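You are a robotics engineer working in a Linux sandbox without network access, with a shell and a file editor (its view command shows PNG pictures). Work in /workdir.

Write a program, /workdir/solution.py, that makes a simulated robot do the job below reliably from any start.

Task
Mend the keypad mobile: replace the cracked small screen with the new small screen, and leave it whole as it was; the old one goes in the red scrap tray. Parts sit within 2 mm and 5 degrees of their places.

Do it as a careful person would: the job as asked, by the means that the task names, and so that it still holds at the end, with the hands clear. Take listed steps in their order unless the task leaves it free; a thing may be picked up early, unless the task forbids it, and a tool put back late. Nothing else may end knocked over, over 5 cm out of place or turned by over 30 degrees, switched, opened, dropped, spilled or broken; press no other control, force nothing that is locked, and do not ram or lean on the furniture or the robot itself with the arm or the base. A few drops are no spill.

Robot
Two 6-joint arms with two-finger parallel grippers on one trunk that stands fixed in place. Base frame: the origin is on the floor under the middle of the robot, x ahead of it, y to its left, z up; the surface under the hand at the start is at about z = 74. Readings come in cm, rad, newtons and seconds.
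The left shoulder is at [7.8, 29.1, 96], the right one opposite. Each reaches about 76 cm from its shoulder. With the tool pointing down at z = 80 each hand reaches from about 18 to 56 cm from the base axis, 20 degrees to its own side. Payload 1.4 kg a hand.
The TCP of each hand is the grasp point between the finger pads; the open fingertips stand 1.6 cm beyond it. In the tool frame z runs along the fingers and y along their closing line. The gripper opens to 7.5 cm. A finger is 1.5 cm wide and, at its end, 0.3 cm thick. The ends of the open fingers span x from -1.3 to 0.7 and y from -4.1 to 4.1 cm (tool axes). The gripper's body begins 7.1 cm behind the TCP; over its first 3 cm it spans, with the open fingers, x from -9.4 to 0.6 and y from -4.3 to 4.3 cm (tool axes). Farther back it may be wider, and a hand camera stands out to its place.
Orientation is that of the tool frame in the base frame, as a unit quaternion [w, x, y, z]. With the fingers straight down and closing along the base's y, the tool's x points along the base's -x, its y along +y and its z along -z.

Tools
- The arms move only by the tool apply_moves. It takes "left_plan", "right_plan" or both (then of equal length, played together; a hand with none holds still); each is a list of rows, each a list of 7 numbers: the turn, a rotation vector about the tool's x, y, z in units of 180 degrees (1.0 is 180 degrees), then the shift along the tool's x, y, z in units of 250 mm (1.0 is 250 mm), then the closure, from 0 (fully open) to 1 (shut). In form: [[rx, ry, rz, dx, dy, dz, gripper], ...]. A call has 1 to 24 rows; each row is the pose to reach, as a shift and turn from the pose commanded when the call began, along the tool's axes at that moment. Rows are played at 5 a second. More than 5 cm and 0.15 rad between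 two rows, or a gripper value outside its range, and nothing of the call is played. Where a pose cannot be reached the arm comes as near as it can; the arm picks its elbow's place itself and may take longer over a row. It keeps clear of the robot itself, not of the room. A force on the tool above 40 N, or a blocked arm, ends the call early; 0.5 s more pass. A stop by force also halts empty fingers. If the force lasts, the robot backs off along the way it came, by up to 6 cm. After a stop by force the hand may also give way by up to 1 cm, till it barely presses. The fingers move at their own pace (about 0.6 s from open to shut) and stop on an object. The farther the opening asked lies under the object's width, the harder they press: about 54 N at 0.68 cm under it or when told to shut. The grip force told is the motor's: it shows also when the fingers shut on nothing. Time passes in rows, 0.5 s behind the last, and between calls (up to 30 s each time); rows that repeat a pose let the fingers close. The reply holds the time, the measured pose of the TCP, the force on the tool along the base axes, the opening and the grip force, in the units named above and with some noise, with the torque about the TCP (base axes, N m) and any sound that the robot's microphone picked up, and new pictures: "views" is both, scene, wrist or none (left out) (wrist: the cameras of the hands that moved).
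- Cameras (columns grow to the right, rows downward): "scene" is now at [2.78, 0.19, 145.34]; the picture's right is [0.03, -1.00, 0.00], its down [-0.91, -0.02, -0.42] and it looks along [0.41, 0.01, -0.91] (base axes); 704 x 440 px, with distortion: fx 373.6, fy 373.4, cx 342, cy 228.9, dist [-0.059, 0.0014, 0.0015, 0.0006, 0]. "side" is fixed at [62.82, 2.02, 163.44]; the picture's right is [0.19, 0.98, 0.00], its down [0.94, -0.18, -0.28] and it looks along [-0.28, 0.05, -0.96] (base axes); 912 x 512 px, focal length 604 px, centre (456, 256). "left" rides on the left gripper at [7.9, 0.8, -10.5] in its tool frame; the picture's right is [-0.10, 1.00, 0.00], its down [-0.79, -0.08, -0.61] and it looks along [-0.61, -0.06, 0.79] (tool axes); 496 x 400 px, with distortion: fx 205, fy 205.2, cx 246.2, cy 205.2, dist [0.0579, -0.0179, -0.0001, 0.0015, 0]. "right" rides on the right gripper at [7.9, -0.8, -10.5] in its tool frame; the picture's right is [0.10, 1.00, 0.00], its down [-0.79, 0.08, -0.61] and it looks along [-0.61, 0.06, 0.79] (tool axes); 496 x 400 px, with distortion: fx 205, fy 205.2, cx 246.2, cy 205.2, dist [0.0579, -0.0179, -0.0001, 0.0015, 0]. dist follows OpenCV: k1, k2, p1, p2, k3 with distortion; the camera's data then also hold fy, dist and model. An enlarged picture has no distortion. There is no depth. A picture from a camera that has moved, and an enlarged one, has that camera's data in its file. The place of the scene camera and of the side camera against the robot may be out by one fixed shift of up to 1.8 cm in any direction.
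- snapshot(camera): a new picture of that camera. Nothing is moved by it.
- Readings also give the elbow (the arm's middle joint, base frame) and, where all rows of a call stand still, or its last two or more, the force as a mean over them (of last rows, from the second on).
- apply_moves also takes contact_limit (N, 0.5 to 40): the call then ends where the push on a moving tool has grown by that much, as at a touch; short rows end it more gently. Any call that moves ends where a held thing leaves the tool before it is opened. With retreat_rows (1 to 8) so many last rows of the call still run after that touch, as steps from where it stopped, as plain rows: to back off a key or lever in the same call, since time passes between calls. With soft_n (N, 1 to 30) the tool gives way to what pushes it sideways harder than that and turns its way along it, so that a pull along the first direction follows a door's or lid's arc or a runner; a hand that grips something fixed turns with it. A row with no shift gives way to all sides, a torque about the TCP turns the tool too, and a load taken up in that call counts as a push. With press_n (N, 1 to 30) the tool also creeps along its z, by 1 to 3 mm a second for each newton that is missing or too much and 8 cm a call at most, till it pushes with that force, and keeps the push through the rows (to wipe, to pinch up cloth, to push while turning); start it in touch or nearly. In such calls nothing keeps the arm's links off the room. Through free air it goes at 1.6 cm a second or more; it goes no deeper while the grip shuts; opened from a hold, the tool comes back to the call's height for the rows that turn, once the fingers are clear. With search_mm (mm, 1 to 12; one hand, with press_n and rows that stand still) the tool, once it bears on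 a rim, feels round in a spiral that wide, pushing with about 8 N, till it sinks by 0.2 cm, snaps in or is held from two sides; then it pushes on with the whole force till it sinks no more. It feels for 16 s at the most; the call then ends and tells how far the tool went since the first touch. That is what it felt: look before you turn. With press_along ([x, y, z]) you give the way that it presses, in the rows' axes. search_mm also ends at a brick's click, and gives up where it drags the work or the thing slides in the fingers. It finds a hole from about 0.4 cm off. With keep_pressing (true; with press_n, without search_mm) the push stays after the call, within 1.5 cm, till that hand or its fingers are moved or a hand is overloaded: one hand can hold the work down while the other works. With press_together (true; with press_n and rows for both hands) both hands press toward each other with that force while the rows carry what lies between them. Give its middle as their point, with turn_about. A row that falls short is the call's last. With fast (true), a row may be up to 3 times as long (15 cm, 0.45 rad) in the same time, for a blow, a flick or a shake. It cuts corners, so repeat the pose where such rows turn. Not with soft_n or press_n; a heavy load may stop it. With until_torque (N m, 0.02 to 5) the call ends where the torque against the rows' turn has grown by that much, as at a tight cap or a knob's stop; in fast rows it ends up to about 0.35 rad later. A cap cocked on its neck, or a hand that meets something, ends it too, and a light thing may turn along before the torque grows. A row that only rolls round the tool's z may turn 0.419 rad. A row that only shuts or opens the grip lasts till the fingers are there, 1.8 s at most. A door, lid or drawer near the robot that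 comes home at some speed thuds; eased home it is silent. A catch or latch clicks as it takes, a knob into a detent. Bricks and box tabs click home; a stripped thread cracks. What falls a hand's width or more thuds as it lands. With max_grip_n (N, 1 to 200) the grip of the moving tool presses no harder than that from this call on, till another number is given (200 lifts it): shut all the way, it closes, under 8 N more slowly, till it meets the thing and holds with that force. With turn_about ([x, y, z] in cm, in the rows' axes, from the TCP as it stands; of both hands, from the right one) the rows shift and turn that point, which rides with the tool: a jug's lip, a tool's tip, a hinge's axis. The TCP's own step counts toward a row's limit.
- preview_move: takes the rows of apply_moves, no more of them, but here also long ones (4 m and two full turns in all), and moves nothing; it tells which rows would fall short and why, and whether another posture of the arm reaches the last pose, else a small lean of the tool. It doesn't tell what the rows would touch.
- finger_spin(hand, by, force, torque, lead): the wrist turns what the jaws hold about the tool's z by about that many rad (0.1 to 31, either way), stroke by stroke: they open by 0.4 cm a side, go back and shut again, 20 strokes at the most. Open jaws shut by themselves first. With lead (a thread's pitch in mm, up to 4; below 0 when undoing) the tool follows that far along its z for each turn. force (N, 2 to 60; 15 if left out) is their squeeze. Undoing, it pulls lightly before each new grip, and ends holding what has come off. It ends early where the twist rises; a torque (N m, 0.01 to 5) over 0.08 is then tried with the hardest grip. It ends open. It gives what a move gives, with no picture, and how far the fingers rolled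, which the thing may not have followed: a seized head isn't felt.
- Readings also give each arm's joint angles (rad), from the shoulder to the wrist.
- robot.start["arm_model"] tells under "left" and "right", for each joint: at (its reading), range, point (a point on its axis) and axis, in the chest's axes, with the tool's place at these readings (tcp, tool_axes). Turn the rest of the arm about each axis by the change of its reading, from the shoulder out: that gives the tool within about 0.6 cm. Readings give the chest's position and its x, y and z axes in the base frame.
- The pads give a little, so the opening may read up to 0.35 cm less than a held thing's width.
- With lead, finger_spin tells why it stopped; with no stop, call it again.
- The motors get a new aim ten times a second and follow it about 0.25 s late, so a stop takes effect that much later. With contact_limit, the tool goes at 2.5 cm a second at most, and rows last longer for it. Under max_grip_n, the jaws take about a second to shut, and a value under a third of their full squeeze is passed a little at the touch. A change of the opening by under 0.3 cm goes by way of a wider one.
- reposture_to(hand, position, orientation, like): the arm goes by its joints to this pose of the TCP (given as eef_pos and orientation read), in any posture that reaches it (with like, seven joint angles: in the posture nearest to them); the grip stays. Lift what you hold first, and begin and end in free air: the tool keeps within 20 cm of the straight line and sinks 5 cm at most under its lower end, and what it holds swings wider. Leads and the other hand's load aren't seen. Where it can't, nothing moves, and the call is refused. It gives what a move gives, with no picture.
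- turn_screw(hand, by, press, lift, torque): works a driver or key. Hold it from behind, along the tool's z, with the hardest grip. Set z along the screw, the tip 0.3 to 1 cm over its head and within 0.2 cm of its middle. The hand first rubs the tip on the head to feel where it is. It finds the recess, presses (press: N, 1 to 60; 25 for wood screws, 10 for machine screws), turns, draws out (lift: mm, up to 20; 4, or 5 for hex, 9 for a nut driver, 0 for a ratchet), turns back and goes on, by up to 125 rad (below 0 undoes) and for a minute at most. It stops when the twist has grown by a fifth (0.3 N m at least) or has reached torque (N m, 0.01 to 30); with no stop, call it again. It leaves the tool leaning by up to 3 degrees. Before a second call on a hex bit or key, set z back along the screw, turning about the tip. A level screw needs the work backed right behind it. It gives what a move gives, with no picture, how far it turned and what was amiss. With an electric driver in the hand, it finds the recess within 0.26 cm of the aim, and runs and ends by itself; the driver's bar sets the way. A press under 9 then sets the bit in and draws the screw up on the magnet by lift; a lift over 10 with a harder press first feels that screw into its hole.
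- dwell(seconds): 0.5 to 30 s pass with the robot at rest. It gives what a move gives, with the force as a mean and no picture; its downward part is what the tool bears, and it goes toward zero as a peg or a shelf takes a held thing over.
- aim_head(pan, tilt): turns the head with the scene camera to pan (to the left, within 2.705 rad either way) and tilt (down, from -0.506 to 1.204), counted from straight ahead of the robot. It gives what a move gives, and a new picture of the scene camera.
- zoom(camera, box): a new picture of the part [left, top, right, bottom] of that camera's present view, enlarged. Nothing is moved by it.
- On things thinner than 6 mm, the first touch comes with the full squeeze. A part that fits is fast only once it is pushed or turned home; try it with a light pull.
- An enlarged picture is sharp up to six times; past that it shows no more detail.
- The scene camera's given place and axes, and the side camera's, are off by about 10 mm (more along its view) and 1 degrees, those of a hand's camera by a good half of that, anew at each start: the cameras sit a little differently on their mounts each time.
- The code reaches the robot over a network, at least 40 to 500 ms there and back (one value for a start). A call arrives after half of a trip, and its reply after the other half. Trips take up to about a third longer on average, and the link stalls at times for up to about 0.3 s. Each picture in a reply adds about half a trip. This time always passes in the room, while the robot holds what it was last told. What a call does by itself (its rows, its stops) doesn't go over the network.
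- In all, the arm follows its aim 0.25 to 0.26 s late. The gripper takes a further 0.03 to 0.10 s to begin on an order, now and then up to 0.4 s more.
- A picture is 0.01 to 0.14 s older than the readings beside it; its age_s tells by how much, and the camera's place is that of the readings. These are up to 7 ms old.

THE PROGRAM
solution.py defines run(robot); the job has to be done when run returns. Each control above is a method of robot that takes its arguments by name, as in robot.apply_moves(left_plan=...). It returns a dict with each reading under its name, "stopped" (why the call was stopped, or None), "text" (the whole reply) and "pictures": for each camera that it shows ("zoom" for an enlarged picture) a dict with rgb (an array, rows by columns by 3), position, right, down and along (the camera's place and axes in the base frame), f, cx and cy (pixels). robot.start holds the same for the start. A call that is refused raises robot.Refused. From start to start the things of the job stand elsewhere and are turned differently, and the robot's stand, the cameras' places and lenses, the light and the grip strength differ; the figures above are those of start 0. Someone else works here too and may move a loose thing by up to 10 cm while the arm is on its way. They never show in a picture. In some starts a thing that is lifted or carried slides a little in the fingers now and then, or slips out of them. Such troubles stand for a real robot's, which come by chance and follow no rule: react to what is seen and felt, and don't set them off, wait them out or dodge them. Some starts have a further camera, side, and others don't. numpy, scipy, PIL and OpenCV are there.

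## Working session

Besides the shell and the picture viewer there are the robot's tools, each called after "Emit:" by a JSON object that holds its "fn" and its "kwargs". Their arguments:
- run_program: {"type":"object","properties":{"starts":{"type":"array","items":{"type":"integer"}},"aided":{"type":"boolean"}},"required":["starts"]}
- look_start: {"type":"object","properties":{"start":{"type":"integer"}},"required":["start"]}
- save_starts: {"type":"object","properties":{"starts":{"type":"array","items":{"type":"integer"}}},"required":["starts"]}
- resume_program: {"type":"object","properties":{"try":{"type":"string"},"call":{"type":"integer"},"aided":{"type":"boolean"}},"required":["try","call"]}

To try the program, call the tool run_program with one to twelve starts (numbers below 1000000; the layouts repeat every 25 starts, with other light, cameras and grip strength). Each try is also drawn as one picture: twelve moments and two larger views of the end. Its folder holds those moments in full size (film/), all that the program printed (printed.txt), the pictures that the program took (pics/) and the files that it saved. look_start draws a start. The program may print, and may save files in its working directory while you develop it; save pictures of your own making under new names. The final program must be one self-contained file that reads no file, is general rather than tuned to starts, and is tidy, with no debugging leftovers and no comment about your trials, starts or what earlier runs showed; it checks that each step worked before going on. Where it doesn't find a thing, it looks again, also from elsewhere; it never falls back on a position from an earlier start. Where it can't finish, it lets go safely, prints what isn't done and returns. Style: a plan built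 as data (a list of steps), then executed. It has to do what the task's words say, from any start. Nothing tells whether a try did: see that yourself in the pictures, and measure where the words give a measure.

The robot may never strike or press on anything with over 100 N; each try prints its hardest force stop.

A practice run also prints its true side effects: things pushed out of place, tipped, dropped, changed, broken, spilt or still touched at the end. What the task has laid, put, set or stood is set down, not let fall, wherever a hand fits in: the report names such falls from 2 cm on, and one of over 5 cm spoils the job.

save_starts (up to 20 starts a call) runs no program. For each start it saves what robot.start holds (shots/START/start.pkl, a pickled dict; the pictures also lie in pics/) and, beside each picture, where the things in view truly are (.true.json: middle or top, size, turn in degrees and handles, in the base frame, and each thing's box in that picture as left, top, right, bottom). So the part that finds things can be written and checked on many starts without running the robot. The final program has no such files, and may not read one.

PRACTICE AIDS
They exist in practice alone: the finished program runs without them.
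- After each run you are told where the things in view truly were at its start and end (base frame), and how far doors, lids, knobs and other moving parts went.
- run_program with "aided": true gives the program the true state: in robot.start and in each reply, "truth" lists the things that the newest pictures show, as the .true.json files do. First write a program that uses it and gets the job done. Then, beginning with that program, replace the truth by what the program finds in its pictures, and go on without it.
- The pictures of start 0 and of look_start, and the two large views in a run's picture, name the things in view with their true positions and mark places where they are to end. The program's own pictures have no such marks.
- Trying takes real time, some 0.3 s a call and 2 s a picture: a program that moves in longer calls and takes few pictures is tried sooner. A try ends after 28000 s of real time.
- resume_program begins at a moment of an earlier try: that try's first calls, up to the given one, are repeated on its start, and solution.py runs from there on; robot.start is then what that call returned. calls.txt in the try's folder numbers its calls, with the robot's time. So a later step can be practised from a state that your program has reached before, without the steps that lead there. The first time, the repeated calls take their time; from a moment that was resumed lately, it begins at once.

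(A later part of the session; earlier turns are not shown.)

View /workdir/v/a.png

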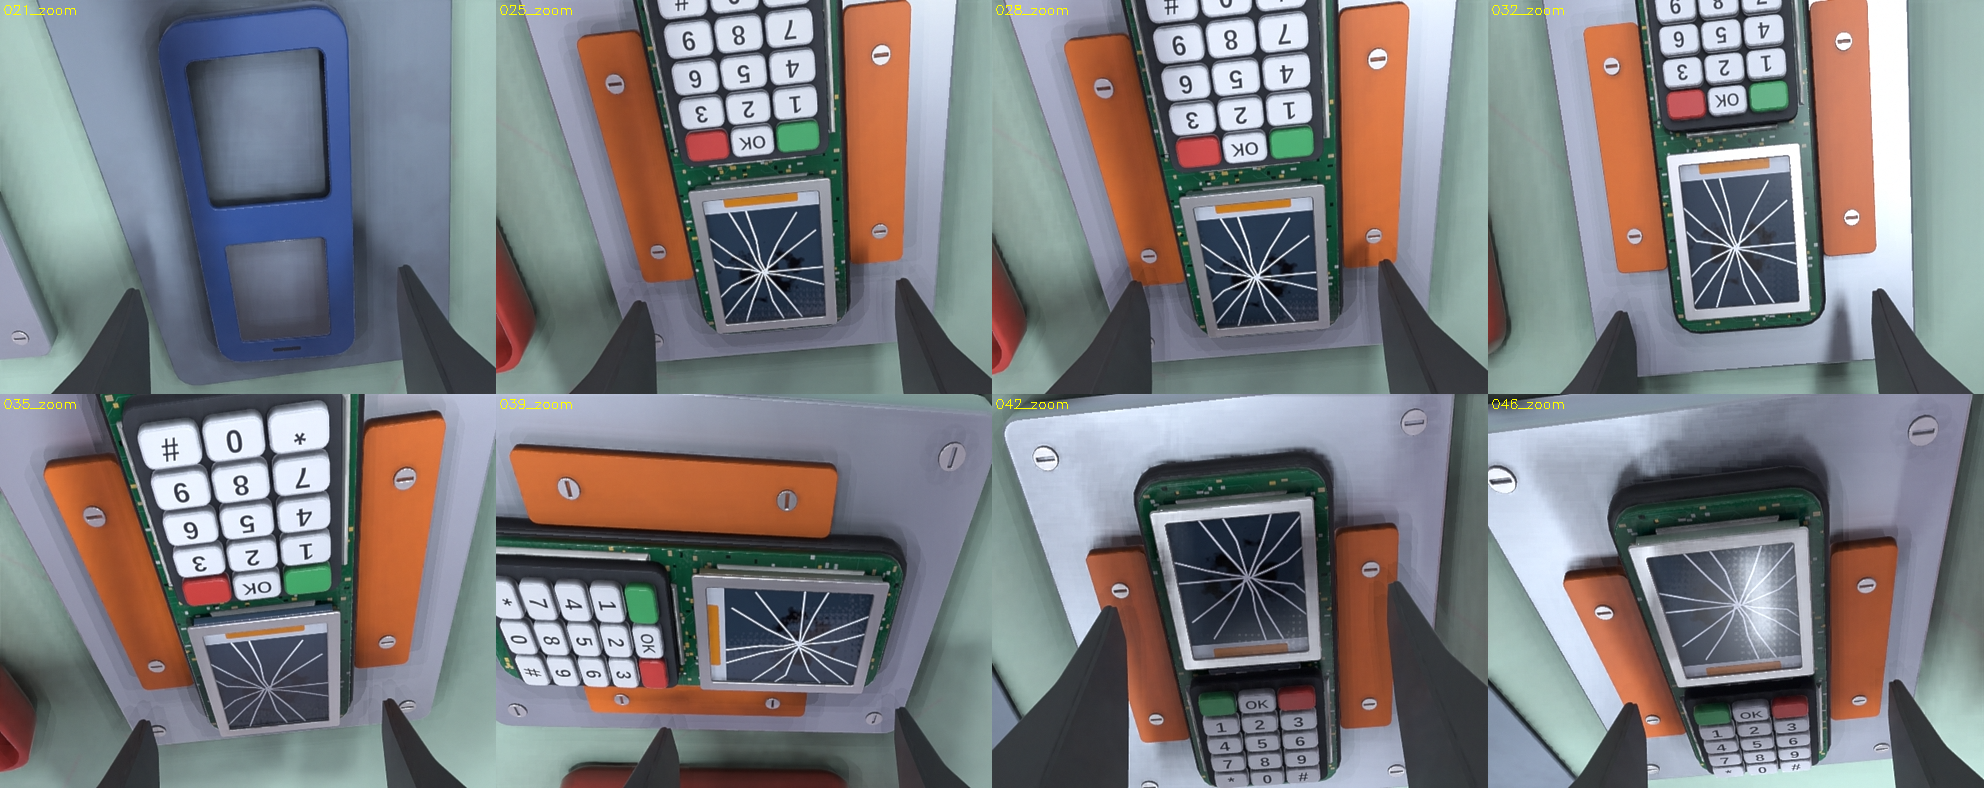

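```bash
cd /workdir && ls && wc -l *.py && cat lib0.py && cat vis.py
```

```text
V.npy
ba1.py
cat.py
dev.py
fing0.py
fing1.py
fing2.py
kin.py
lib0.py
lib1.py
lib2.py
lst.py
mont.py
pics
reach.py
runs
shots
solution.py
start0
t.py
v
vis.py
   50 ba1.py
   11 cat.py
   23 dev.py
   28 fing0.py
   15 fing1.py
   64 fing2.py
   25 kin.py
   51 lib0.py
  216 lib1.py
   28 lib2.py
   12 lst.py
   10 mont.py
   25 reach.py
  308 solution.py
   10 t.py
   80 vis.py
  956 total
import numpy as np, cv2, pickle, time
from scipy.spatial.transform import Rotation as Rot
np.set_printoptions(precision=3,suppress=True,linewidth=160)
def pose(p,R):
    T=np.eye(4);T[:3,:3]=R;T[:3,3]=p;return T
def rz(a): return Rot.from_euler('z',a,degrees=True).as_matrix()
def down(p,head,pitch=0):
    return pose(p,rz(head)@Rot.from_euler('y',-pitch,degrees=True).as_matrix()@np.diag([-1,1,-1.]))
def quat(T):
    x,y,z,w=Rot.from_matrix(T[:3,:3]).as_quat(); return [float(w),float(x),float(y),float(z)]
def rd(r,h):
    w,x,y,z=r[h+'_orientation']; return pose(r[h+'_eef_pos'],Rot.from_quat([x,y,z,w]).as_matrix())
def campose(p): return pose(p['position'],Rot.from_matrix(np.array([p['right'],p['down'],p['along']]).T).as_matrix())
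def proj(p,X):
    d=np.array(X,float)-np.array(p['position'])
    x,y,z=d@np.array(p['right']),d@np.array(p['down']),d@np.array(p['along'])
    return p['cx']+p['f']*x/z,p['cy']+p['f']*y/z
LOG=[]
class Arm:
    def __init__(s,robot,h):
        s.r=robot;s.h=h;s.last=robot.start;s.cmd=rd(robot.start,h);s.g=0.
    def repo(s,T):
        s.last=s.r.reposture_to(hand=s.h,position=[float(v) for v in T[:3,3]],orientation=quat(T)); s.cmd=T.copy(); return s.last
    def rows(s,Ts,g):
        out=[]
        for T in Ts:
            D=np.linalg.inv(s.cmd)@T
            out.append([float(v) for v in np.r_[Rot.from_matrix(D[:3,:3]).as_rotvec()/np.pi,D[:3,3]/25,g]])
        return out
    def play(s,Ts,g=None,**k):
        if g is not None: s.g=g
        s.last=s.r.apply_moves(**{s.h+'_plan':s.rows(Ts,s.g)},**k); s.cmd=Ts[-1].copy()
        LOG.append((s.cmd.copy(),{a:b for a,b in s.last.items() if a!='pictures'}))
        if s.last['stopped']: print('STOP',s.last['stopped'])
        return s.last
    def go(s,T,g=None,step=3.,hold=0,**k):
        rv=Rot.from_matrix(T[:3,:3]@s.cmd[:3,:3].T).as_rotvec(); d=T[:3,3]-s.cmd[:3,3]
        n=int(max(1,np.ceil(np.linalg.norm(d)/step),np.ceil(np.linalg.norm(rv)/.12)))
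        Ts=[pose(s.cmd[:3,3]+d*t,Rot.from_rotvec(rv*t).as_matrix()@s.cmd[:3,:3]) for t in np.arange(1,n+1)/n]
        Ts+=[T]*hold
        for i in range(0,len(Ts),24): s.play(Ts[i:i+24],g,**k)
        return s.last
    def err(s):
        M=rd(s.last,s.h); return np.r_[M[:3,3]-s.cmd[:3,3],np.degrees(Rot.from_matrix(M[:3,:3]@s.cmd[:3,:3].T).as_rotvec())]
    def say(s,t=''):
        r=s.last;h=s.h
        print(t,'t',r['t'],'pos',r[h+'_eef_pos'],'err',s.err().round(2),'F',r[h+'_force'],'op',r[h+'_opening'],r[h+'_grip_force'],{k:v for k,v in r.items() if 'sound' in k or 'heard' in k})
def zoomat(robot,cam,p,X,w):
    u,v=proj(p,X); H,W=p['rgb'].shape[:2]; hh=w*H/W
    u=np.clip(u,w,W-w);v=np.clip(v,hh,H-hh)
    return robot.zoom(camera=cam,box=[int(u-w),int(v-hh),int(u+w),int(v+hh)])['pictures']['zoom']
import numpy as np, cv2
from scipy.spatial.transform import Rotation as Rot
from dev import *
inv=np.linalg.inv
CH=dict(light=(1/3,1/3,1/3),orange=(1,0,-1),blue=(-1,0,1),green=(-.5,1,-.5),red=(1,-1,0),key=(.5,.5,0))
def ring(cx,cy,lx,ly,r,n,sides='abcdr'):
    """points and outward normals; n=(nx,ny,ncorner)"""
    P=[];N=[]
    hx,hy=lx/2-r,ly/2-r
    tx=(np.arange(n[0])+.5)/max(n[0],1)*2-1; ty=(np.arange(n[1])+.5)/max(n[1],1)*2-1
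    for s,sg in(('a',1),('b',-1)):
        if s in sides: P+=[(t*hx,sg*ly/2) for t in tx];N+=[(0,sg)]*n[0]
    for s,sg in(('c',1),('d',-1)):
        if s in sides: P+=[(sg*lx/2,t*hy) for t in ty];N+=[(sg,0)]*n[1]
    if 'r' in sides:
        for a in (np.arange(4*n[2])+.5)/max(4*n[2],1)*2*np.pi:
            c,s=np.cos(a),np.sin(a); P.append((np.sign(c)*hx+r*c,np.sign(s)*hy+r*s));N.append((c,s))
    return np.array(P)+(cx,cy),np.array(N,float)
def edges(PN,prof,ch,sign=1,hole=False,tag='',reach=.2):
    P,N=PN; n=len(P); prof=list(prof)+[prof[-1]]*(4-len(prof))
    return dict(P=P,N=-N if hole else N,prof=np.tile(np.array(prof,float),(n,1,1)),ch=np.tile(sign*np.array(CH[ch]),(n,1)),tag=np.array([tag]*n),reach=np.full(n,reach))
def join(E): return {k:np.concatenate([e[k] for e in E]) for k in E[0]}
def sub(E,m): return {k:v[m] for k,v in E.items()}
def project(p,X): return X[...,:2]/X[...,2:]*p['f']+(p['cx'],p['cy'])
def apply(T,X): return X@T[:3,:3].T+T[:3,3]
def silhouette(E,T):
    c=inv(T)[:3,3]; a=((c[:2]-E['P'])*E['N']).sum(1)[:,None]
    d,z=E['prof'][...,0],E['prof'][...,1]
    i=np.argmax(d+(d-a)*z/(c[2]-z),1); k=np.arange(len(i))
    X=np.c_[E['P']+E['N']*d[k,i][:,None],z[k,i]]
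    return X
def image_edges(p,E,T,X=None):
    if X is None: X=silhouette(E,T)
    N=np.c_[E['N'],0*X[:,0]]; t=np.c_[-N[:,1],N[:,0],N[:,2]]
    u=project(p,apply(T,X)); tt=project(p,apply(T,X+.01*t))-u; nn=project(p,apply(T,X+.01*N))-u
    n=np.c_[tt[:,1],-tt[:,0]]; n/=np.linalg.norm(n,axis=1)[:,None]; g=(n*nn).sum(1); n*=np.sign(g)[:,None]
    return X,u,n,np.abs(g)*100
def behind(X,c,box,margin=.08):
    cx,cy,lx,ly,r,z0,z1=box; hid=np.zeros(len(X),bool)
    for z in np.linspace(z0,z1,5):
        t=(z-X[:,2])/(c[2]-X[:,2]); Q=X[:,:2]+(c[:2]-X[:,:2])*t[:,None]
        q=np.abs(Q-(cx,cy))-(lx/2-r,ly/2-r)
        hid|=(t>0)&(np.linalg.norm(np.maximum(q,0),axis=1)+np.minimum(q.max(1),0)<r+margin)
    return hid
def search(img,u,n,ch,R,low=6):
    Rm=int(np.ceil(R.max()))+2; s=np.arange(-Rm,Rm+.01,.5)
    t=np.c_[-n[:,1],n[:,0]]; v=0
    for o in(-1,0,1):
        q=(u+o*t)[:,None]+n[:,None]*s[None,:,None]
        v=v+(cv2.remap(img,q[...,0].astype('f4'),q[...,1].astype('f4'),cv2.INTER_LINEAR,borderMode=cv2.BORDER_REPLICATE)*ch[:,None]).sum(2)/3
    g=(v[:,:-4]+v[:,1:-3]-v[:,3:-1]-v[:,4:])/2; s=s[2:-2]
    peak=(g[:,1:-1]>=g[:,:-2])&(g[:,1:-1]>g[:,2:])&(np.abs(s[1:-1])<=R[:,None])
    sc=np.where(peak,g[:,1:-1]*np.exp(-.5*(s[1:-1]/R[:,None])**2),-1); i=sc.argmax(1)+1; k=np.arange(len(i))
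    a,b,c=g[k,i-1],g[k,i],g[k,i+1]
    d=s[i]+.25*(a-c)/np.minimum(a-2*b+c,-1e-6)
    H,W=img.shape[:2]
    ok=(sc.max(1)>0)&(b>low)&(u[:,0]>3)&(u[:,0]<W-4)&(u[:,1]>3)&(u[:,1]<H-4)
    return d,b,ok
def delta(x): return pose(x[:3],Rot.from_rotvec(x[3:]).as_matrix())
def fit(p,E,T,hide=None,scales=(1,.6,.3,.2),prior=(1,1,1,.2,.2,.2)):
    img=p['rgb'].astype('f4'); T=T.copy()
    for sc in scales:
        X,u,n,g=image_edges(p,E,T)
        R=np.maximum(E['reach']*sc*g,2.)
        d,b,ok=search(img,u,n,E['ch'],R)
        if hide: ok&=~hide(E,X,u,T)
        q=u+n*d[:,None]; w0=ok*np.minimum(b/30,1)
        for it in range(5):
            Y=apply(T,X); r=((q-project(p,Y))*n).sum(1)
            a=np.c_[n,-(n*Y[:,:2]).sum(1)/Y[:,2]]*p['f']/Y[:,2:]@T[:3,:3]
            J=np.c_[a,np.cross(X,a)]
            s=max(1.5*np.median(np.abs(r[ok])),.3)
            w=w0/(1+(r/s/1.5)**2)**2/s**2
            T=T@delta(np.linalg.solve((J.T*w)@J+np.diag(1/np.array(prior)**2),(J.T*w)@r))
    return T,dict(q=q,n=n,ok=ok,r=r,s=s,u=u,w=w*s*s)
def show(p,f,k=2):
    im=cv2.resize(p['rgb'][...,::-1],None,fx=k,fy=k,interpolation=cv2.INTER_CUBIC)
    for u,ok,r in zip(f['u'],f['ok'],f['r']):
        cv2.circle(im,tuple(int(v) for v in((u+.5)*k-.5)*16),16,(0,255,0) if ok and abs(r)<.8 else (0,0,255) if ok else (255,255,0),-1,cv2.LINE_AA,4)
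    return im
```

```bash
cd /workdir && sed -n '/^# *finger/,$p' lib1.py | head -50; python3 - <<'E'
a=open('lib1.py').read(); b=open('lib0.py').read(); c=open('vis.py').read()
i=a.find('def show')
print(a[i:])
E
cat lib2.py; cat kin.py; cat dev.py; cat cat.py
```

```text
def show(p,f,k=2):
    im=cv2.resize(p['rgb'][...,::-1],None,fx=k,fy=k,interpolation=cv2.INTER_CUBIC)
    for u,ok,r in zip(f['u'],f['ok'],f['r']):
        cv2.circle(im,tuple(int(v) for v in((u+.5)*k-.5)*16),16,(0,255,0) if ok and abs(r)<.8 else (0,0,255) if ok else (255,255,0),-1,cv2.LINE_AA,4)
    return im

MOUNT={'left':pose([7.92,.78,-10.44],Rot.from_rotvec([-0.496,-0.547,1.602]).as_matrix()),'right':pose([7.92,-.78,-10.44],Rot.from_rotvec([-0.533,-0.484,1.415]).as_matrix())}
V=np.array([[.5,.01,1.597],[-.553,.01,1.602],[-1.819,.011,.192],[-2.635,.062,-.743],[-4.728,.203,-3.083],[.585,.12,1.53],[.585,.22,1.53],[.543,.37,1.118],[.552,.758,-1.076],[.583,.794,-1.255],[.562,2.559,-5.406]])
SEG=[(0,1,5,(0,-1,0)),(1,2,6,(0,-1,0)),(2,3,8,(0,-1,0)),(3,4,8,(0,-1,0)),(5,6,4,(0,0,1)),(7,8,14,(0,1,0)),(9,10,16,(0,1,0))]
def fmodel(V,w):
    X=[];t=[];N=[];k=[]
    for s in(1,-1):
        for j,(a,b,n,o) in enumerate(SEG):
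            f=(np.arange(n)+.5)/n; m=np.array([1,s,1])
            X.append((V[a]+(V[b]-V[a])*f[:,None]+[0,w/2,0])*m); t.append(np.tile((V[b]-V[a])*m,(n,1))); N.append(np.tile(o*m,(n,1))); k+=[j]*n
    return np.vstack(X),np.vstack(t),np.vstack(N),np.array(k)
def nrm(p,T,X,t,N):
    u=project(p,apply(T,X)); tt=project(p,apply(T,X+.01*t))-u; nn=project(p,apply(T,X+.01*N))-u
    n=np.c_[tt[:,1],-tt[:,0]]; n/=np.linalg.norm(n,axis=1)[:,None]; return u,n*np.sign((n*nn).sum(1))[:,None]
def coarse(ps,ws,T,V):
    g=np.arange(-1.8,1.81,.15); G=np.stack(np.meshgrid(g,g,g),-1).reshape(-1,3); S=0
    for p,w in zip(ps,ws):
        X,t,N,k=fmodel(V,w); u,n=nrm(p,T,X,t,N); im=cv2.GaussianBlur(np.log(p['rgb'].max(2)+10.).astype('f4'),(0,0),p['f']/250)
        U=project(p,apply(T,X)[None]+G[:,None]).astype('f4'); n=(n*p['f']/110).astype('f4')
        f=lambda q:cv2.remap(im,q[...,0],q[...,1],1,borderMode=1)
        S=S+np.minimum(f(U+n)-f(U-n),.6).mean(1)
    return pose(G[S.argmax()],np.eye(3))@T
def meas(p,w,T,V,R):
    X,t,N,k=fmodel(V,w); u,n=nrm(p,T,X,t,N)
    d,b,ok=search(p['rgb'].astype('f4'),u,n,np.tile([-.5,-.3,-.2],(len(u),1)),np.full(len(u),R))
    c=inv(T)[:3,3]; ok&=~((k<4)&((X[:,1]-c[1])*np.sign(X[:,1])<.5))
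    return dict(q=u+n*d[:,None],n=n,ok=ok&(b>10),u=u,r=d)
def rs(p,w,T,V,f): return ((f['q']-project(p,apply(T,fmodel(V,w)[0])))*f['n']).sum(1)[f['ok']]
def undist(p):
    K=np.array([[p['f'],0,p['cx']],[0,p['f'],p['cy']],[0,0,1]]); q=dict(p); q['rgb']=cv2.undistort(p['rgb'],K,np.array(p['dist'])); return q
PAR={'pl': 13.97, 'pw': 10.38, 'pz': 1.05, 'cl': 6.94, 'cy': 3.997, 'cz': 1.416, 'csx': 2.405, 'csy': 3.308, 'csr': 0.231, 'csz': 1.48, 'kx': -2.615, 'ky': 0.0, 'kpx': 0.803, 'kpy': 1.123, 'kl': 0.676, 'kw': 1.026, 'kz': 2.581, 'kz0': 2.581, 'vl': 11.2, 'vw': 4.803, 'vr': 0.865, 'vz0': 1.593, 'vz': 2.483, 'vx': 0.0, 'vy': -0.0, 'w1x': -2.614, 'w1l': 4.181, 'w1w': 3.582, 'w2x': 2.694, 'w2l': 3.945, 'w2w': 3.133, 'wz': 2.5, 'wz0': 2.499}
def model(a):
    E=[edges(ring(0,0,a['pl'],a['pw'],.5,(20,16,0)),[(0,0),(0,a['pz'])],'green',-1,tag='plate',reach=.5)]
    for s in(1,-1):
        E.append(edges(ring(0,s*(a['cy']-.8),a['cl'],1.6,.2,(24,5,0),'cd'+('a' if s>0 else 'b')),[(0,a['pz']),(0,a['cz'])],'orange',tag='clamp',reach=.5))
        for t in(1,-1):
            E.append(edges(ring(t*a['csx'],s*a['csy'],2*a['csr'],2*a['csr'],a['csr'],(0,0,3)),[(0,a['cz']),(0,a['csz'])],'orange',-1,tag='screw',reach=.3))
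    for i in range(-2,3):
        for j in(-1,0,1):
            if i==2 and j: continue
            E.append(edges(ring(a['kx']+i*a['kpx'],a['ky']+j*a['kpy'],a['kl'],a['kw'],.15,(2,3,0)),[(0,a['kz0']),(0,a['kz'])],'light',tag='key',reach=.3))
    x,y=a['vx'],a['vy']
    E.append(edges(ring(x,y,a['vl'],a['vw'],a['vr'],(30,12,4)),[(0,a['vz0']),(0,a['vz'])],'blue',tag='cover',reach=.5))
    E.append(edges(ring(x+a['w1x'],y,a['w1l'],a['w1w'],.3,(12,12,0)),[(0,a['wz0']),(0,a['wz'])],'blue',hole=True,tag='win1',reach=.3))
    E.append(edges(ring(x+a['w2x'],y,a['w2l'],a['w2w'],.2,(12,12,0)),[(0,a['wz0']),(0,a['wz'])],'blue',hole=True,tag='win2',reach=.3))
    return join(E)
def hide(E,X,u,T):
    return np.isin(E['tag'],['plate','clamp','screw'])&behind(X,inv(T)[:3,3],(0,0,11.2,4.8,.9,1.1,2.5))
def keyinit(p,T):
    # align on the red and green keys and the clamps
    im=p['rgb'].astype(float); r,g,b=im.transpose(2,0,1)
    m=((g>r*1.35)&(g>b*1.2)&(g>70)).astype('u1'); n,l,st,c=cv2.connectedComponentsWithStats(m); i=1+st[1:,4].argmax()
    X=apply(T,np.array([-1,1.1,2.6])); u=project(p,X); T=T.copy(); T[:2,3]+=(c[i]-u)*X[2]/p['f']; return T

from scipy.optimize import least_squares
def calib(A):
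    ps=[];ws=[]
    for g in(0,.3):
        A.go(A.cmd,g=g,hold=4); ws.append(7.5*(1-g))
        ps.append(A.r.zoom(camera=A.h,box=[140,150,352,320])['pictures']['zoom'])
    T=coarse(ps,ws,inv(MOUNT[A.h]),V)
    for R in(8,4,2,2):
        fs=[meas(p,w,T,V,R) for p,w in zip(ps,ws)]
        T=T@delta(least_squares(lambda x:np.concatenate([rs(p,w,T@delta(x),V,f) for p,w,f in zip(ps,ws,fs)]+[Rot.from_matrix((MOUNT[A.h]@T@delta(x))[:3,:3]).as_rotvec(degrees=True)*.7]),np.zeros(6),loss='cauchy',f_scale=R/5).x)
    A.cam=inv(T); print('cam',A.cam[:3,3],Rot.from_matrix((MOUNT[A.h]@T)[:3,:3]).as_rotvec(degrees=True),[np.median(np.abs(rs(p,w,T,V,f))).round(2) for p,w,f in zip(ps,ws,fs)])
def vec(T): return np.r_[T[:3,3],Rot.from_matrix(T[:3,:3]).as_rotvec(degrees=True)]
def shot(A,Tw,pts,pad=8):
    T=inv(rd(A.last,A.h)@A.cam)@Tw; u=project(dict(f=205,cx=246.2,cy=205.2),apply(T,np.array(pts,float)))
    c=(u.max(0)+u.min(0))/2; h=(u.max(0)-u.min(0))/2+pad; w=min(max(h[0],h[1]*1.24,42),248); h=np.array([w,w/1.24]); c=np.clip(c,h,[496,400]-h)
    p=A.r.zoom(camera=A.h,box=[int(v) for v in np.r_[c-h,c+h]])['pictures']['zoom']
    A.read=campose(p)@inv(MOUNT[A.h]); return p
JP=[(x,y,z) for x in(-5,5) for y in(-4.2,4.2) for z in(1,2.5)]
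def look(A,J,E,first=False):
    p=shot(A,J,JP,40 if first else 6); T=inv(A.read@A.cam)@J
    if first:
        T=keyinit(p,T); T,f=fit(p,sub(E,np.isin(E['tag'],['plate','clamp','cover'])),T,hide,(2,1.5,1,.5))
    T,f=fit(p,E,T,hide); A.p=p;A.Tc=T
    A.inj=inv(T)@inv(A.cam)
    return A.read@A.cam@T
def servo(A,J,E,G,n=4,tol=.04):
    for i in range(n):
        A.go(J@G if i==0 else pose(A.cmd[:3,3]+(J@G)[:3,3]-A.read[:3,3],(J@G)[:3,:3]),hold=1)
        J=look(A,J,E); e=vec(A.inj@inv(G)); e[:3]=A.inj[:3,3]-G[:3,3]
        print('servo',e.round(2),'J',vec(J).round(2),'mount',vec(inv(rd(A.last,A.h))@A.read).round(2),A.last[A.h+'_force'])
        if np.abs(e[:3]).max()<tol: break
    return J

def match(p,E,T,span,turns=(0,),cell=.08,top=2.5,hide=None):
    X=silhouette(E,T); c=inv(T)[:3,3]; rad=np.linalg.norm(X[:,:2],axis=1).max()+1.5
    m=int(span/cell); b=int(rad/cell)+1; g=np.arange(-m-b,m+b+1)*cell
    u=project(p,apply(T,np.stack(np.broadcast_arrays(g[None],g[:,None],top),-1))).astype('f4')
    im=cv2.GaussianBlur(cv2.remap(p['rgb'],u[...,0],u[...,1],1,borderMode=1).astype('f4'),(0,0),.9)
    gx,gy=cv2.Sobel(im,-1,1,0)/8,cv2.Sobel(im,-1,0,1)/8; maps={}; best=(-1,)
    for a in turns:
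        A=pose([0,0,0],rz(a)); X=silhouette(E,T@A); ok=np.ones(len(X),bool)
        if hide: ok=~hide(E,X,project(p,apply(T@A,X)),T@A)
        X=apply(A,X); Q=np.round((X+(c-X)*((top-X[:,2])/(c[2]-X[:,2]))[:,None])[:,:2]/cell).astype(int)+b
        k=np.round((np.arctan2(E['N'][:,1],E['N'][:,0])+np.radians(a))/np.pi*8).astype(int)%16; S=np.zeros((2*m+1,)*2,'f4')
        for (x,y),kk,ch in zip(np.clip(Q,0,2*b)[ok],k[ok],E['ch'][ok]):
            key=(kk,*ch)
            if key not in maps:
                x1,y1=gx@ch.astype('f4'),gy@ch.astype('f4'); r=-(x1*np.cos(kk*np.pi/8)+y1*np.sin(kk*np.pi/8))/(np.hypot(x1,y1)+3)
                maps[key]=(.7*cv2.dilate(r,np.ones((3,3)))+.3*r).astype('f4')
            S+=maps[key][y:y+2*m+1,x:x+2*m+1]
        S/=ok.sum(); y,x=np.unravel_index(S.argmax(),S.shape)
        if S[y,x]>best[0]: best=(S[y,x],T@pose([(x-m)*cell,(y-m)*cell,0],rz(a)))
    return best
def look(A,J,E,first=False):
    p=shot(A,J,JP,40 if first else 6); T=inv(A.read@A.cam)@J
    s,T=match(p,E,T,3 if first else .8,(-6,-3,0,3,6) if first else (0,),.15 if first else .08,1.8,hide)
    if first: T,f=fit(p,sub(E,np.isin(E['tag'],['plate','clamp','cover'])),T,hide,(1.5,1,.5))
    T,f=fit(p,E,T,hide,(.6,.4,.3,.2)); A.p=p;A.Tc=T
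    print('  look',round(float(s),2),np.mean(np.abs(f['r'][f['ok']])<.8).round(2))
    A.inj=inv(T)@inv(A.cam)
    return A.read@A.cam@T
import numpy as np
from scipy.spatial.transform import Rotation as Rot
from scipy.optimize import least_squares
class Kin:
    def __init__(s,start,hand):
        m=start['arm_model'][hand]; k=[0,1,3,4,5,6]
        s.at=np.array(m['at'])[k]; s.rng=np.array(m['range'])[k]
        s.pt=np.array(m['point'])[k]+start['chest position']; s.ax=np.array(m['axis'])[k]; s.ax/=np.linalg.norm(s.ax,axis=1)[:,None]
        s.T0=np.eye(4); s.T0[:3,:3]=Rot.from_matrix(np.array(m['tool_axes']).T).as_matrix(); s.T0[:3,3]=np.array(m['tcp'])+start['chest position']
    def fk(s,q):
        T=np.eye(4)
        Rs=Rot.from_rotvec(s.ax*(q-s.at)[:,None]).as_matrix()
        for R,p in zip(Rs,s.pt):
            A=np.eye(4);A[:3,:3]=R;A[:3,3]=p-R@p;T=T@A
        return T@s.T0
    def ik(s,T,q0=None):
        def f(q):
            F=s.fk(q); return np.r_[F[:3,3]-T[:3,3],20*Rot.from_matrix(F[:3,:3]@T[:3,:3].T).as_rotvec()]
        best=None
        for r in (0,1.5,-1.5):
            q=s.at.copy(); q[5]=r
            o=least_squares(f,q,bounds=(s.rng[:,0],s.rng[:,1]),max_nfev=40)
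            if best is None or o.cost<best.cost: best=o
            if o.cost<1e-6: break
        return best.x,np.linalg.norm(best.fun)
import json,cv2,numpy as np,glob
from scipy.spatial.transform import Rotation as Rot
np.set_printoptions(precision=3,suppress=True,linewidth=170)
def load(f):
    f=f.replace('.png','').replace('.json','')
    p=json.load(open(f+'.json')); p['rgb']=cv2.imread(f+'.png')[...,::-1].copy(); return p
def pose(p,R):
    T=np.eye(4);T[:3,:3]=R;T[:3,3]=p;return T
def rz(a): return Rot.from_euler('z',a,degrees=True).as_matrix()
def campose(p): return pose(p['position'],Rot.from_matrix(np.array([p['right'],p['down'],p['along']]).T).as_matrix())
def rect(p,Tco,z,xr,yr,s=60,grid=True):
    # top view of plane z in the object's frame; x to the right, y up
    X,Y=np.meshgrid(np.arange(xr[0],xr[1],1/s),np.arange(yr[1],yr[0],-1/s))
    P=np.stack([X,Y,0*X+z],-1)@Tco[:3,:3].T+Tco[:3,3]
    u=p['cx']+p['f']*P[...,0]/P[...,2]; v=p['cy']+p['f']*P[...,1]/P[...,2]
    im=cv2.remap(p['rgb'][...,::-1].copy(),u.astype('f4'),v.astype('f4'),cv2.INTER_CUBIC)
    if grid:
        for x in np.arange(np.ceil(xr[0]),xr[1]):
            for y in np.arange(np.ceil(yr[0]),yr[1]):
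                cv2.drawMarker(im,(int(round((x-xr[0])*s)),int(round((yr[1]-y)*s))),(0,255,255),cv2.MARKER_CROSS,7,1)
            cv2.putText(im,str(int(x)),(int((x-xr[0])*s),12),0,.45,(0,0,255))
        for y in np.arange(np.ceil(yr[0]),yr[1]): cv2.putText(im,str(int(y)),(0,int((yr[1]-y)*s)),0,.45,(0,0,255))
    return im
import sys,cv2,numpy as np
out,n=sys.argv[1],int(sys.argv[2]); sc=float(sys.argv[3])
ims=[]
for f in sys.argv[4:]:
    im=cv2.imread(f)
    if sc!=1: im=cv2.resize(im,None,fx=sc,fy=sc,interpolation=cv2.INTER_AREA if sc<1 else cv2.INTER_CUBIC)
    cv2.putText(im,f.split('/')[-1][:-4],(3,14),0,.45,(0,255,255),1); ims.append(im)
H=max(i.shape[0] for i in ims);W=max(i.shape[1] for i in ims)
ims=[np.pad(i,((0,H-i.shape[0]),(0,W-i.shape[1]),(0,0))) for i in ims]
while len(ims)%n: ims.append(ims[0]*0)
cv2.imwrite(out,np.vstack([np.hstack(ims[i:i+n]) for i in range(0,len(ims),n)]))
```

```bash
cd /workdir && tail -40 solution.py; cat ba1.py; ls runs/009_start0/pics | head -120 | tr '\n' ' '; cat runs/009_start0/calls.txt | head -70; python3 cat.py v/a.png 3 1 runs/009_start0/pics/0{25,28,32,35,39,42}_zoom.png
```

```text
        return best.x,np.linalg.norm(best.fun)
def run(robot):
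    L=Arm(robot,'left');R=Arm(robot,'right')
    R.repo(down([30,-35,100],0))
    J=pose([38.4,9.4,74],rz(45)); E=model(PAR)
    L.repo(J@down([0,0,10],0)); L.cam=pose([8.735,1.0,-11.06],Rot.from_rotvec(np.radians([.13,.33,-.06])).inv().as_matrix().T.T@np.eye(3)); 
    L.cam[:3,:3]=Rot.from_rotvec(np.radians([.13,.33,-.06])).inv().as_matrix()@MOUNT['left'][:3,:3]
    J=look(L,J,E,True); print(vec(J))
    L.g=1-5.6/7.5
    J=servo(L,J,E,down([0,0,4.4],0),2)
    J=servo(L,J,E,down([0,0,1.75+1.6],0),2)
    L.go(L.cmd,g=1,hold=6,max_grip_n=25)
    L.go(J@down([0,0,6.5],0),step=.5); L.say()
    L.go(J@down([2.5,13.5,6.5],0)); L.say()
    L.go(J@down([2.5,13.5,1.7],0),step=.5); L.say()
    L.go(L.cmd,g=.15,hold=3); L.say()
    L.go(J@down([2.5,13.5,6],0)); shot(L,J@pose([2.5,13.5,-1.3],np.eye(3)),JP)
    L.g=0
    SP=[(x,y,z) for x in(-3,6) for y in(-4.2,4.2) for z in(1,2.5)]
    for G in (down([2.6,0,6],0),down([2.6,0,4.5],0,0),down([5,0,6],0,-25),down([3,0,5],0,20),down([2.6,-2,5],-80,15),down([2.6,0,5],180,0),down([1,0,5],180,20)):
        try: L.repo(J@G)
        except robot.Refused: continue
        L.last=robot.dwell(seconds=.5); shot(L,J,SP,10)
    L.repo(J@down([2.6,0,6],0))
    K=Kin(robot.start,'left'); rng=np.random.default_rng(0)
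    T0=L.cmd.copy(); band=np.array([2,4.5,7,3,2,2.5])*1e-3
    def rep(n,es): es=np.array(es); print(n,'mean',es.mean(0).round(3),'std',es.std(0).round(3))
    for name in ('plain','dith','dith2','dith3','appr','appr_slow','vert'):
        es=[]
        for i in range(6):
            T=pose(T0[:3,3]+rng.normal(0,.15,3),T0[:3,:3]); q,_=K.ik(T)
            if name=='plain': Ts=[T]*2
            if name=='dith': Ts=[K.fk(q+band*a*(-1)**k) for k,a in enumerate(np.linspace(4,0,14))]
            if name=='dith2': Ts=[K.fk(q+band*a*(-1)**(k//2)) for k,a in enumerate(np.linspace(2.5,0,20))]
            if name=='dith3': Ts=[K.fk(q+band*a*(-1)**k) for k,a in enumerate(np.linspace(3,.5,22))]+[T]
            if name=='appr': Ts=[K.fk(q+band*a*np.array([1,-1,1,1,1,1])) for a in (4,4,4,2,0,0)]
            if name=='appr_slow': Ts=[K.fk(q+band*a*np.array([1,-1,1,1,1,1])) for a in (4,4,4,3,2,1.3,.8,.4,0,0)]
            if name=='vert': Ts=[pose(T[:3,3]+[0,0,a],T[:3,:3]) for a in (1.5,1.5,1.5,1,.5,0,0)]
            L.play(Ts); es.append(L.err())
        rep(name,es)
from vis import *
from scipy.optimize import least_squares
PAR=dict(pl=14.,pw=10.4,pz=1.1,pz0=0.,psx=6.,psy=4.3,psr=.3,psz=1.12,cl=7.,cy=4.,cz=1.4,csx=2.4,csy=3.3,csr=.24,csz=1.42,kx=-2.6,ky=0.,kpx=.8,kpy=1.1,kl=.7,kw=1.0,kz=2.6,kz0=2.5,
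  vl=11.2,vw=4.8,vr=.9,vz0=1.6,vz=2.4,vx=0.,vy=0.,w1x=-2.6,w1l=4.15,w1w=3.6,w2x=2.8,w2l=4.,w2w=3.15,wz=2.5,wz0=2.4,ex=5.2)
def model(a):
    E=[edges(ring(0,0,a['pl'],a['pw'],.5,(20,16,0)),[(0,0),(0,a['pz'])],'green',-1,tag='plate',reach=.5)]
    for s in(1,-1):
        E.append(edges(ring(0,s*(a['cy']-.8),a['cl'],1.6,.2,(24,5,0),'cd'+('a' if s>0 else 'b')),[(0,a['pz']),(0,a['cz'])],'orange',tag='clamp',reach=.5))
        for t in(1,-1):
            E.append(edges(ring(t*a['csx'],s*a['csy'],2*a['csr'],2*a['csr'],a['csr'],(0,0,3)),[(0,a['cz']),(0,a['csz'])],'orange',-1,tag='screw',reach=.3))
    for i in range(-2,3):
        for j in(-1,0,1):
            if i==2 and j: continue
            E.append(edges(ring(a['kx']+i*a['kpx'],a['ky']+j*a['kpy'],a['kl'],a['kw'],.15,(2,3,0)),[(0,a['kz0']),(0,a['kz'])],'light',tag='key',reach=.3))
    x,y=a['vx'],a['vy']
    E.append(edges(ring(x,y,a['vl'],a['vw'],a['vr'],(30,12,4)),[(0,a['vz0']),(0,a['vz'])],'blue',tag='cover',reach=.5))
    E.append(edges(ring(x+a['w1x'],y,a['w1l'],a['w1w'],.3,(12,12,0)),[(0,a['wz0']),(0,a['wz'])],'blue',hole=True,tag='win1',reach=.3))
    E.append(edges(ring(x+a['w2x'],y,a['w2l'],a['w2w'],.2,(12,12,0)),[(0,a['wz0']),(0,a['wz'])],'blue',hole=True,tag='win2',reach=.3))
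    return join(E)
def hide(E,X,u,T):
    return np.isin(E['tag'],['plate','clamp','screw'])&behind(X,inv(T)[:3,3],(0,0,11.2,4.8,.9,1.1,2.5))
def keyinit(p,T):
    # align on the red and green keys and the clamps
    im=p['rgb'].astype(float); r,g,b=im.transpose(2,0,1)
    m=((g>r*1.35)&(g>b*1.2)&(g>70)).astype('u1'); n,l,st,c=cv2.connectedComponentsWithStats(m); i=1+st[1:,4].argmax()
    X=apply(T,np.array([-1,1.1,2.6])); u=project(p,X); T=T.copy(); T[:2,3]+=(c[i]-u)*X[2]/p['f']; return T
if __name__=='__main__':
    F=[f'runs/005_start0/pics/{i:03d}_zoom' for i in(5,10,14,21,26,30)]+[f'runs/004_start0/pics/{i:03d}_zoom' for i in(5,7,10)]
    Ps=[load(f) for f in F]; Tw=pose([38.4,9.4,74],rz(45)); a=dict(PAR); Ts=[]
    for p in Ps:
        T=keyinit(p,inv(campose(p))@Tw)
        E=model(a); big=sub(E,np.isin(E['tag'],['plate','clamp','cover']))
        T,f=fit(p,big,T,hide,(2,1.5,1,.5)); T,f=fit(p,E,T,hide); Ts.append(T)
    free=[k for k in PAR if k not in('psx','psy','psr','psz','pz0','ex','vl','wz')]
    for rnd in range(5):
        E=model(a); fs=[]
        for i,p in enumerate(Ps): Ts[i],f=fit(p,E,Ts[i],hide,(.4,.25)); fs.append(f)
        def res(x):
            b=dict(a); b.update(zip(free,x)); E=model(b); o=[]
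            for i,(p,f) in enumerate(zip(Ps,fs)):
                T=Ts[i]@delta(x[len(free)+6*i:][:6]); o.append((((f['q']-project(p,apply(T,silhouette(E,T))))*f['n']).sum(1))[f['ok']])
            return np.concatenate(o+[(x[:len(free)]-[PAR[k] for k in free])*.5])
        o=least_squares(res,np.r_[[a[k] for k in free],np.zeros(6*len(Ps))],loss='cauchy',f_scale=.4,max_nfev=10)
        a.update(zip(free,o.x)); Ts=[T@delta(o.x[len(free)+6*i:][:6]) for i,T in enumerate(Ts)]
    print({k:round(float(v),3) for k,v in a.items()})
    ims=[]
    for p,T in zip(Ps,Ts):
        T,f=fit(p,model(a),T,hide,(.25,)); W=campose(p)@T; D=inv(Tw)@W
        print(round(f['s'],2),f['ok'].mean().round(2),D[:3,3],Rot.from_matrix(D[:3,:3]).as_rotvec(degrees=True),{t:round(float(np.median(np.abs(f['r'][f['ok']&(E['tag']==t)]))),2) for t in map(str,np.unique(E['tag']))}); ims.append(show(p,f))
    cv2.imwrite('v/a.png',np.vstack([np.hstack([ims[i][:780] for i in(1,2)]),np.hstack([ims[i][:780] for i in(3,5)])]))
000_left.json 000_left.png 000_right.json 000_right.png 000_scene.json 000_scene.png 000_side.json 000_side.png 003_zoom.json 003_zoom.png 005_zoom.json 005_zoom.png 008_zoom.json 008_zoom.png 010_zoom.json 010_zoom.png 012_zoom.json 012_zoom.png 021_zoom.json 021_zoom.png 025_zoom.json 025_zoom.png 028_zoom.json 028_zoom.png 032_zoom.json 032_zoom.png 035_zoom.json 035_zoom.png 039_zoom.json 039_zoom.png 042_zoom.json 042_zoom.png 046_zoom.json 046_zoom.png 1 1.6 s reposture_to
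2 2.8 s reposture_to
3 3.1 s zoom
4 4.8 s apply_moves
5 5.0 s zoom
6 6.4 s apply_moves
7 6.6 s zoom
8 8.0 s apply_moves
9 8.2 s zoom
10 9.7 s apply_moves
11 9.8 s zoom
12 12.7 s apply_moves
13 14.8 s apply_moves
14 16.5 s apply_moves
15 19.2 s apply_moves
16 20.9 s apply_moves
17 22.1 s apply_moves
18 22.3 s zoom
19 23.7 s reposture_to
20 24.9 s dwell
21 25.1 s zoom
22 26.1 s reposture_to
23 27.4 s dwell
24 27.6 s zoom
25 28.8 s reposture_to
26 30.0 s dwell
27 30.2 s zoom
28 31.6 s reposture_to
29 32.8 s dwell
30 33.0 s zoom
31 34.5 s reposture_to
32 35.7 s dwell
33 35.9 s zoom
34 37.5 s reposture_to
35 38.8 s dwell
36 39.1 s zoom
37 40.3 s reposture_to
38 41.5 s dwell
39 41.9 s zoom
40 44.0 s reposture_to
41 45.1 s apply_moves
42 46.2 s apply_moves
43 47.4 s apply_moves
44 48.6 s apply_moves
45 49.7 s apply_moves
46 50.9 s apply_moves
47 54.4 s apply_moves
48 58.0 s apply_moves
49 61.6 s apply_moves
50 65.1 s apply_moves
51 68.7 s apply_moves
52 72.3 s apply_moves
53 77.1 s apply_moves
54 81.9 s apply_moves
55 86.6 s apply_moves
56 91.4 s apply_moves
57 96.1 s apply_moves
58 100.9 s apply_moves
59 106.3 s apply_moves
60 111.6 s apply_moves
61 117.0 s apply_moves
62 122.3 s apply_moves
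63 127.7 s apply_moves
64 133.1 s apply_moves
65 135.1 s apply_moves
66 137.0 s apply_moves
67 139.0 s apply_moves
68 140.9 s apply_moves
69 142.9 s apply_moves
70 144.8 s apply_moves
```

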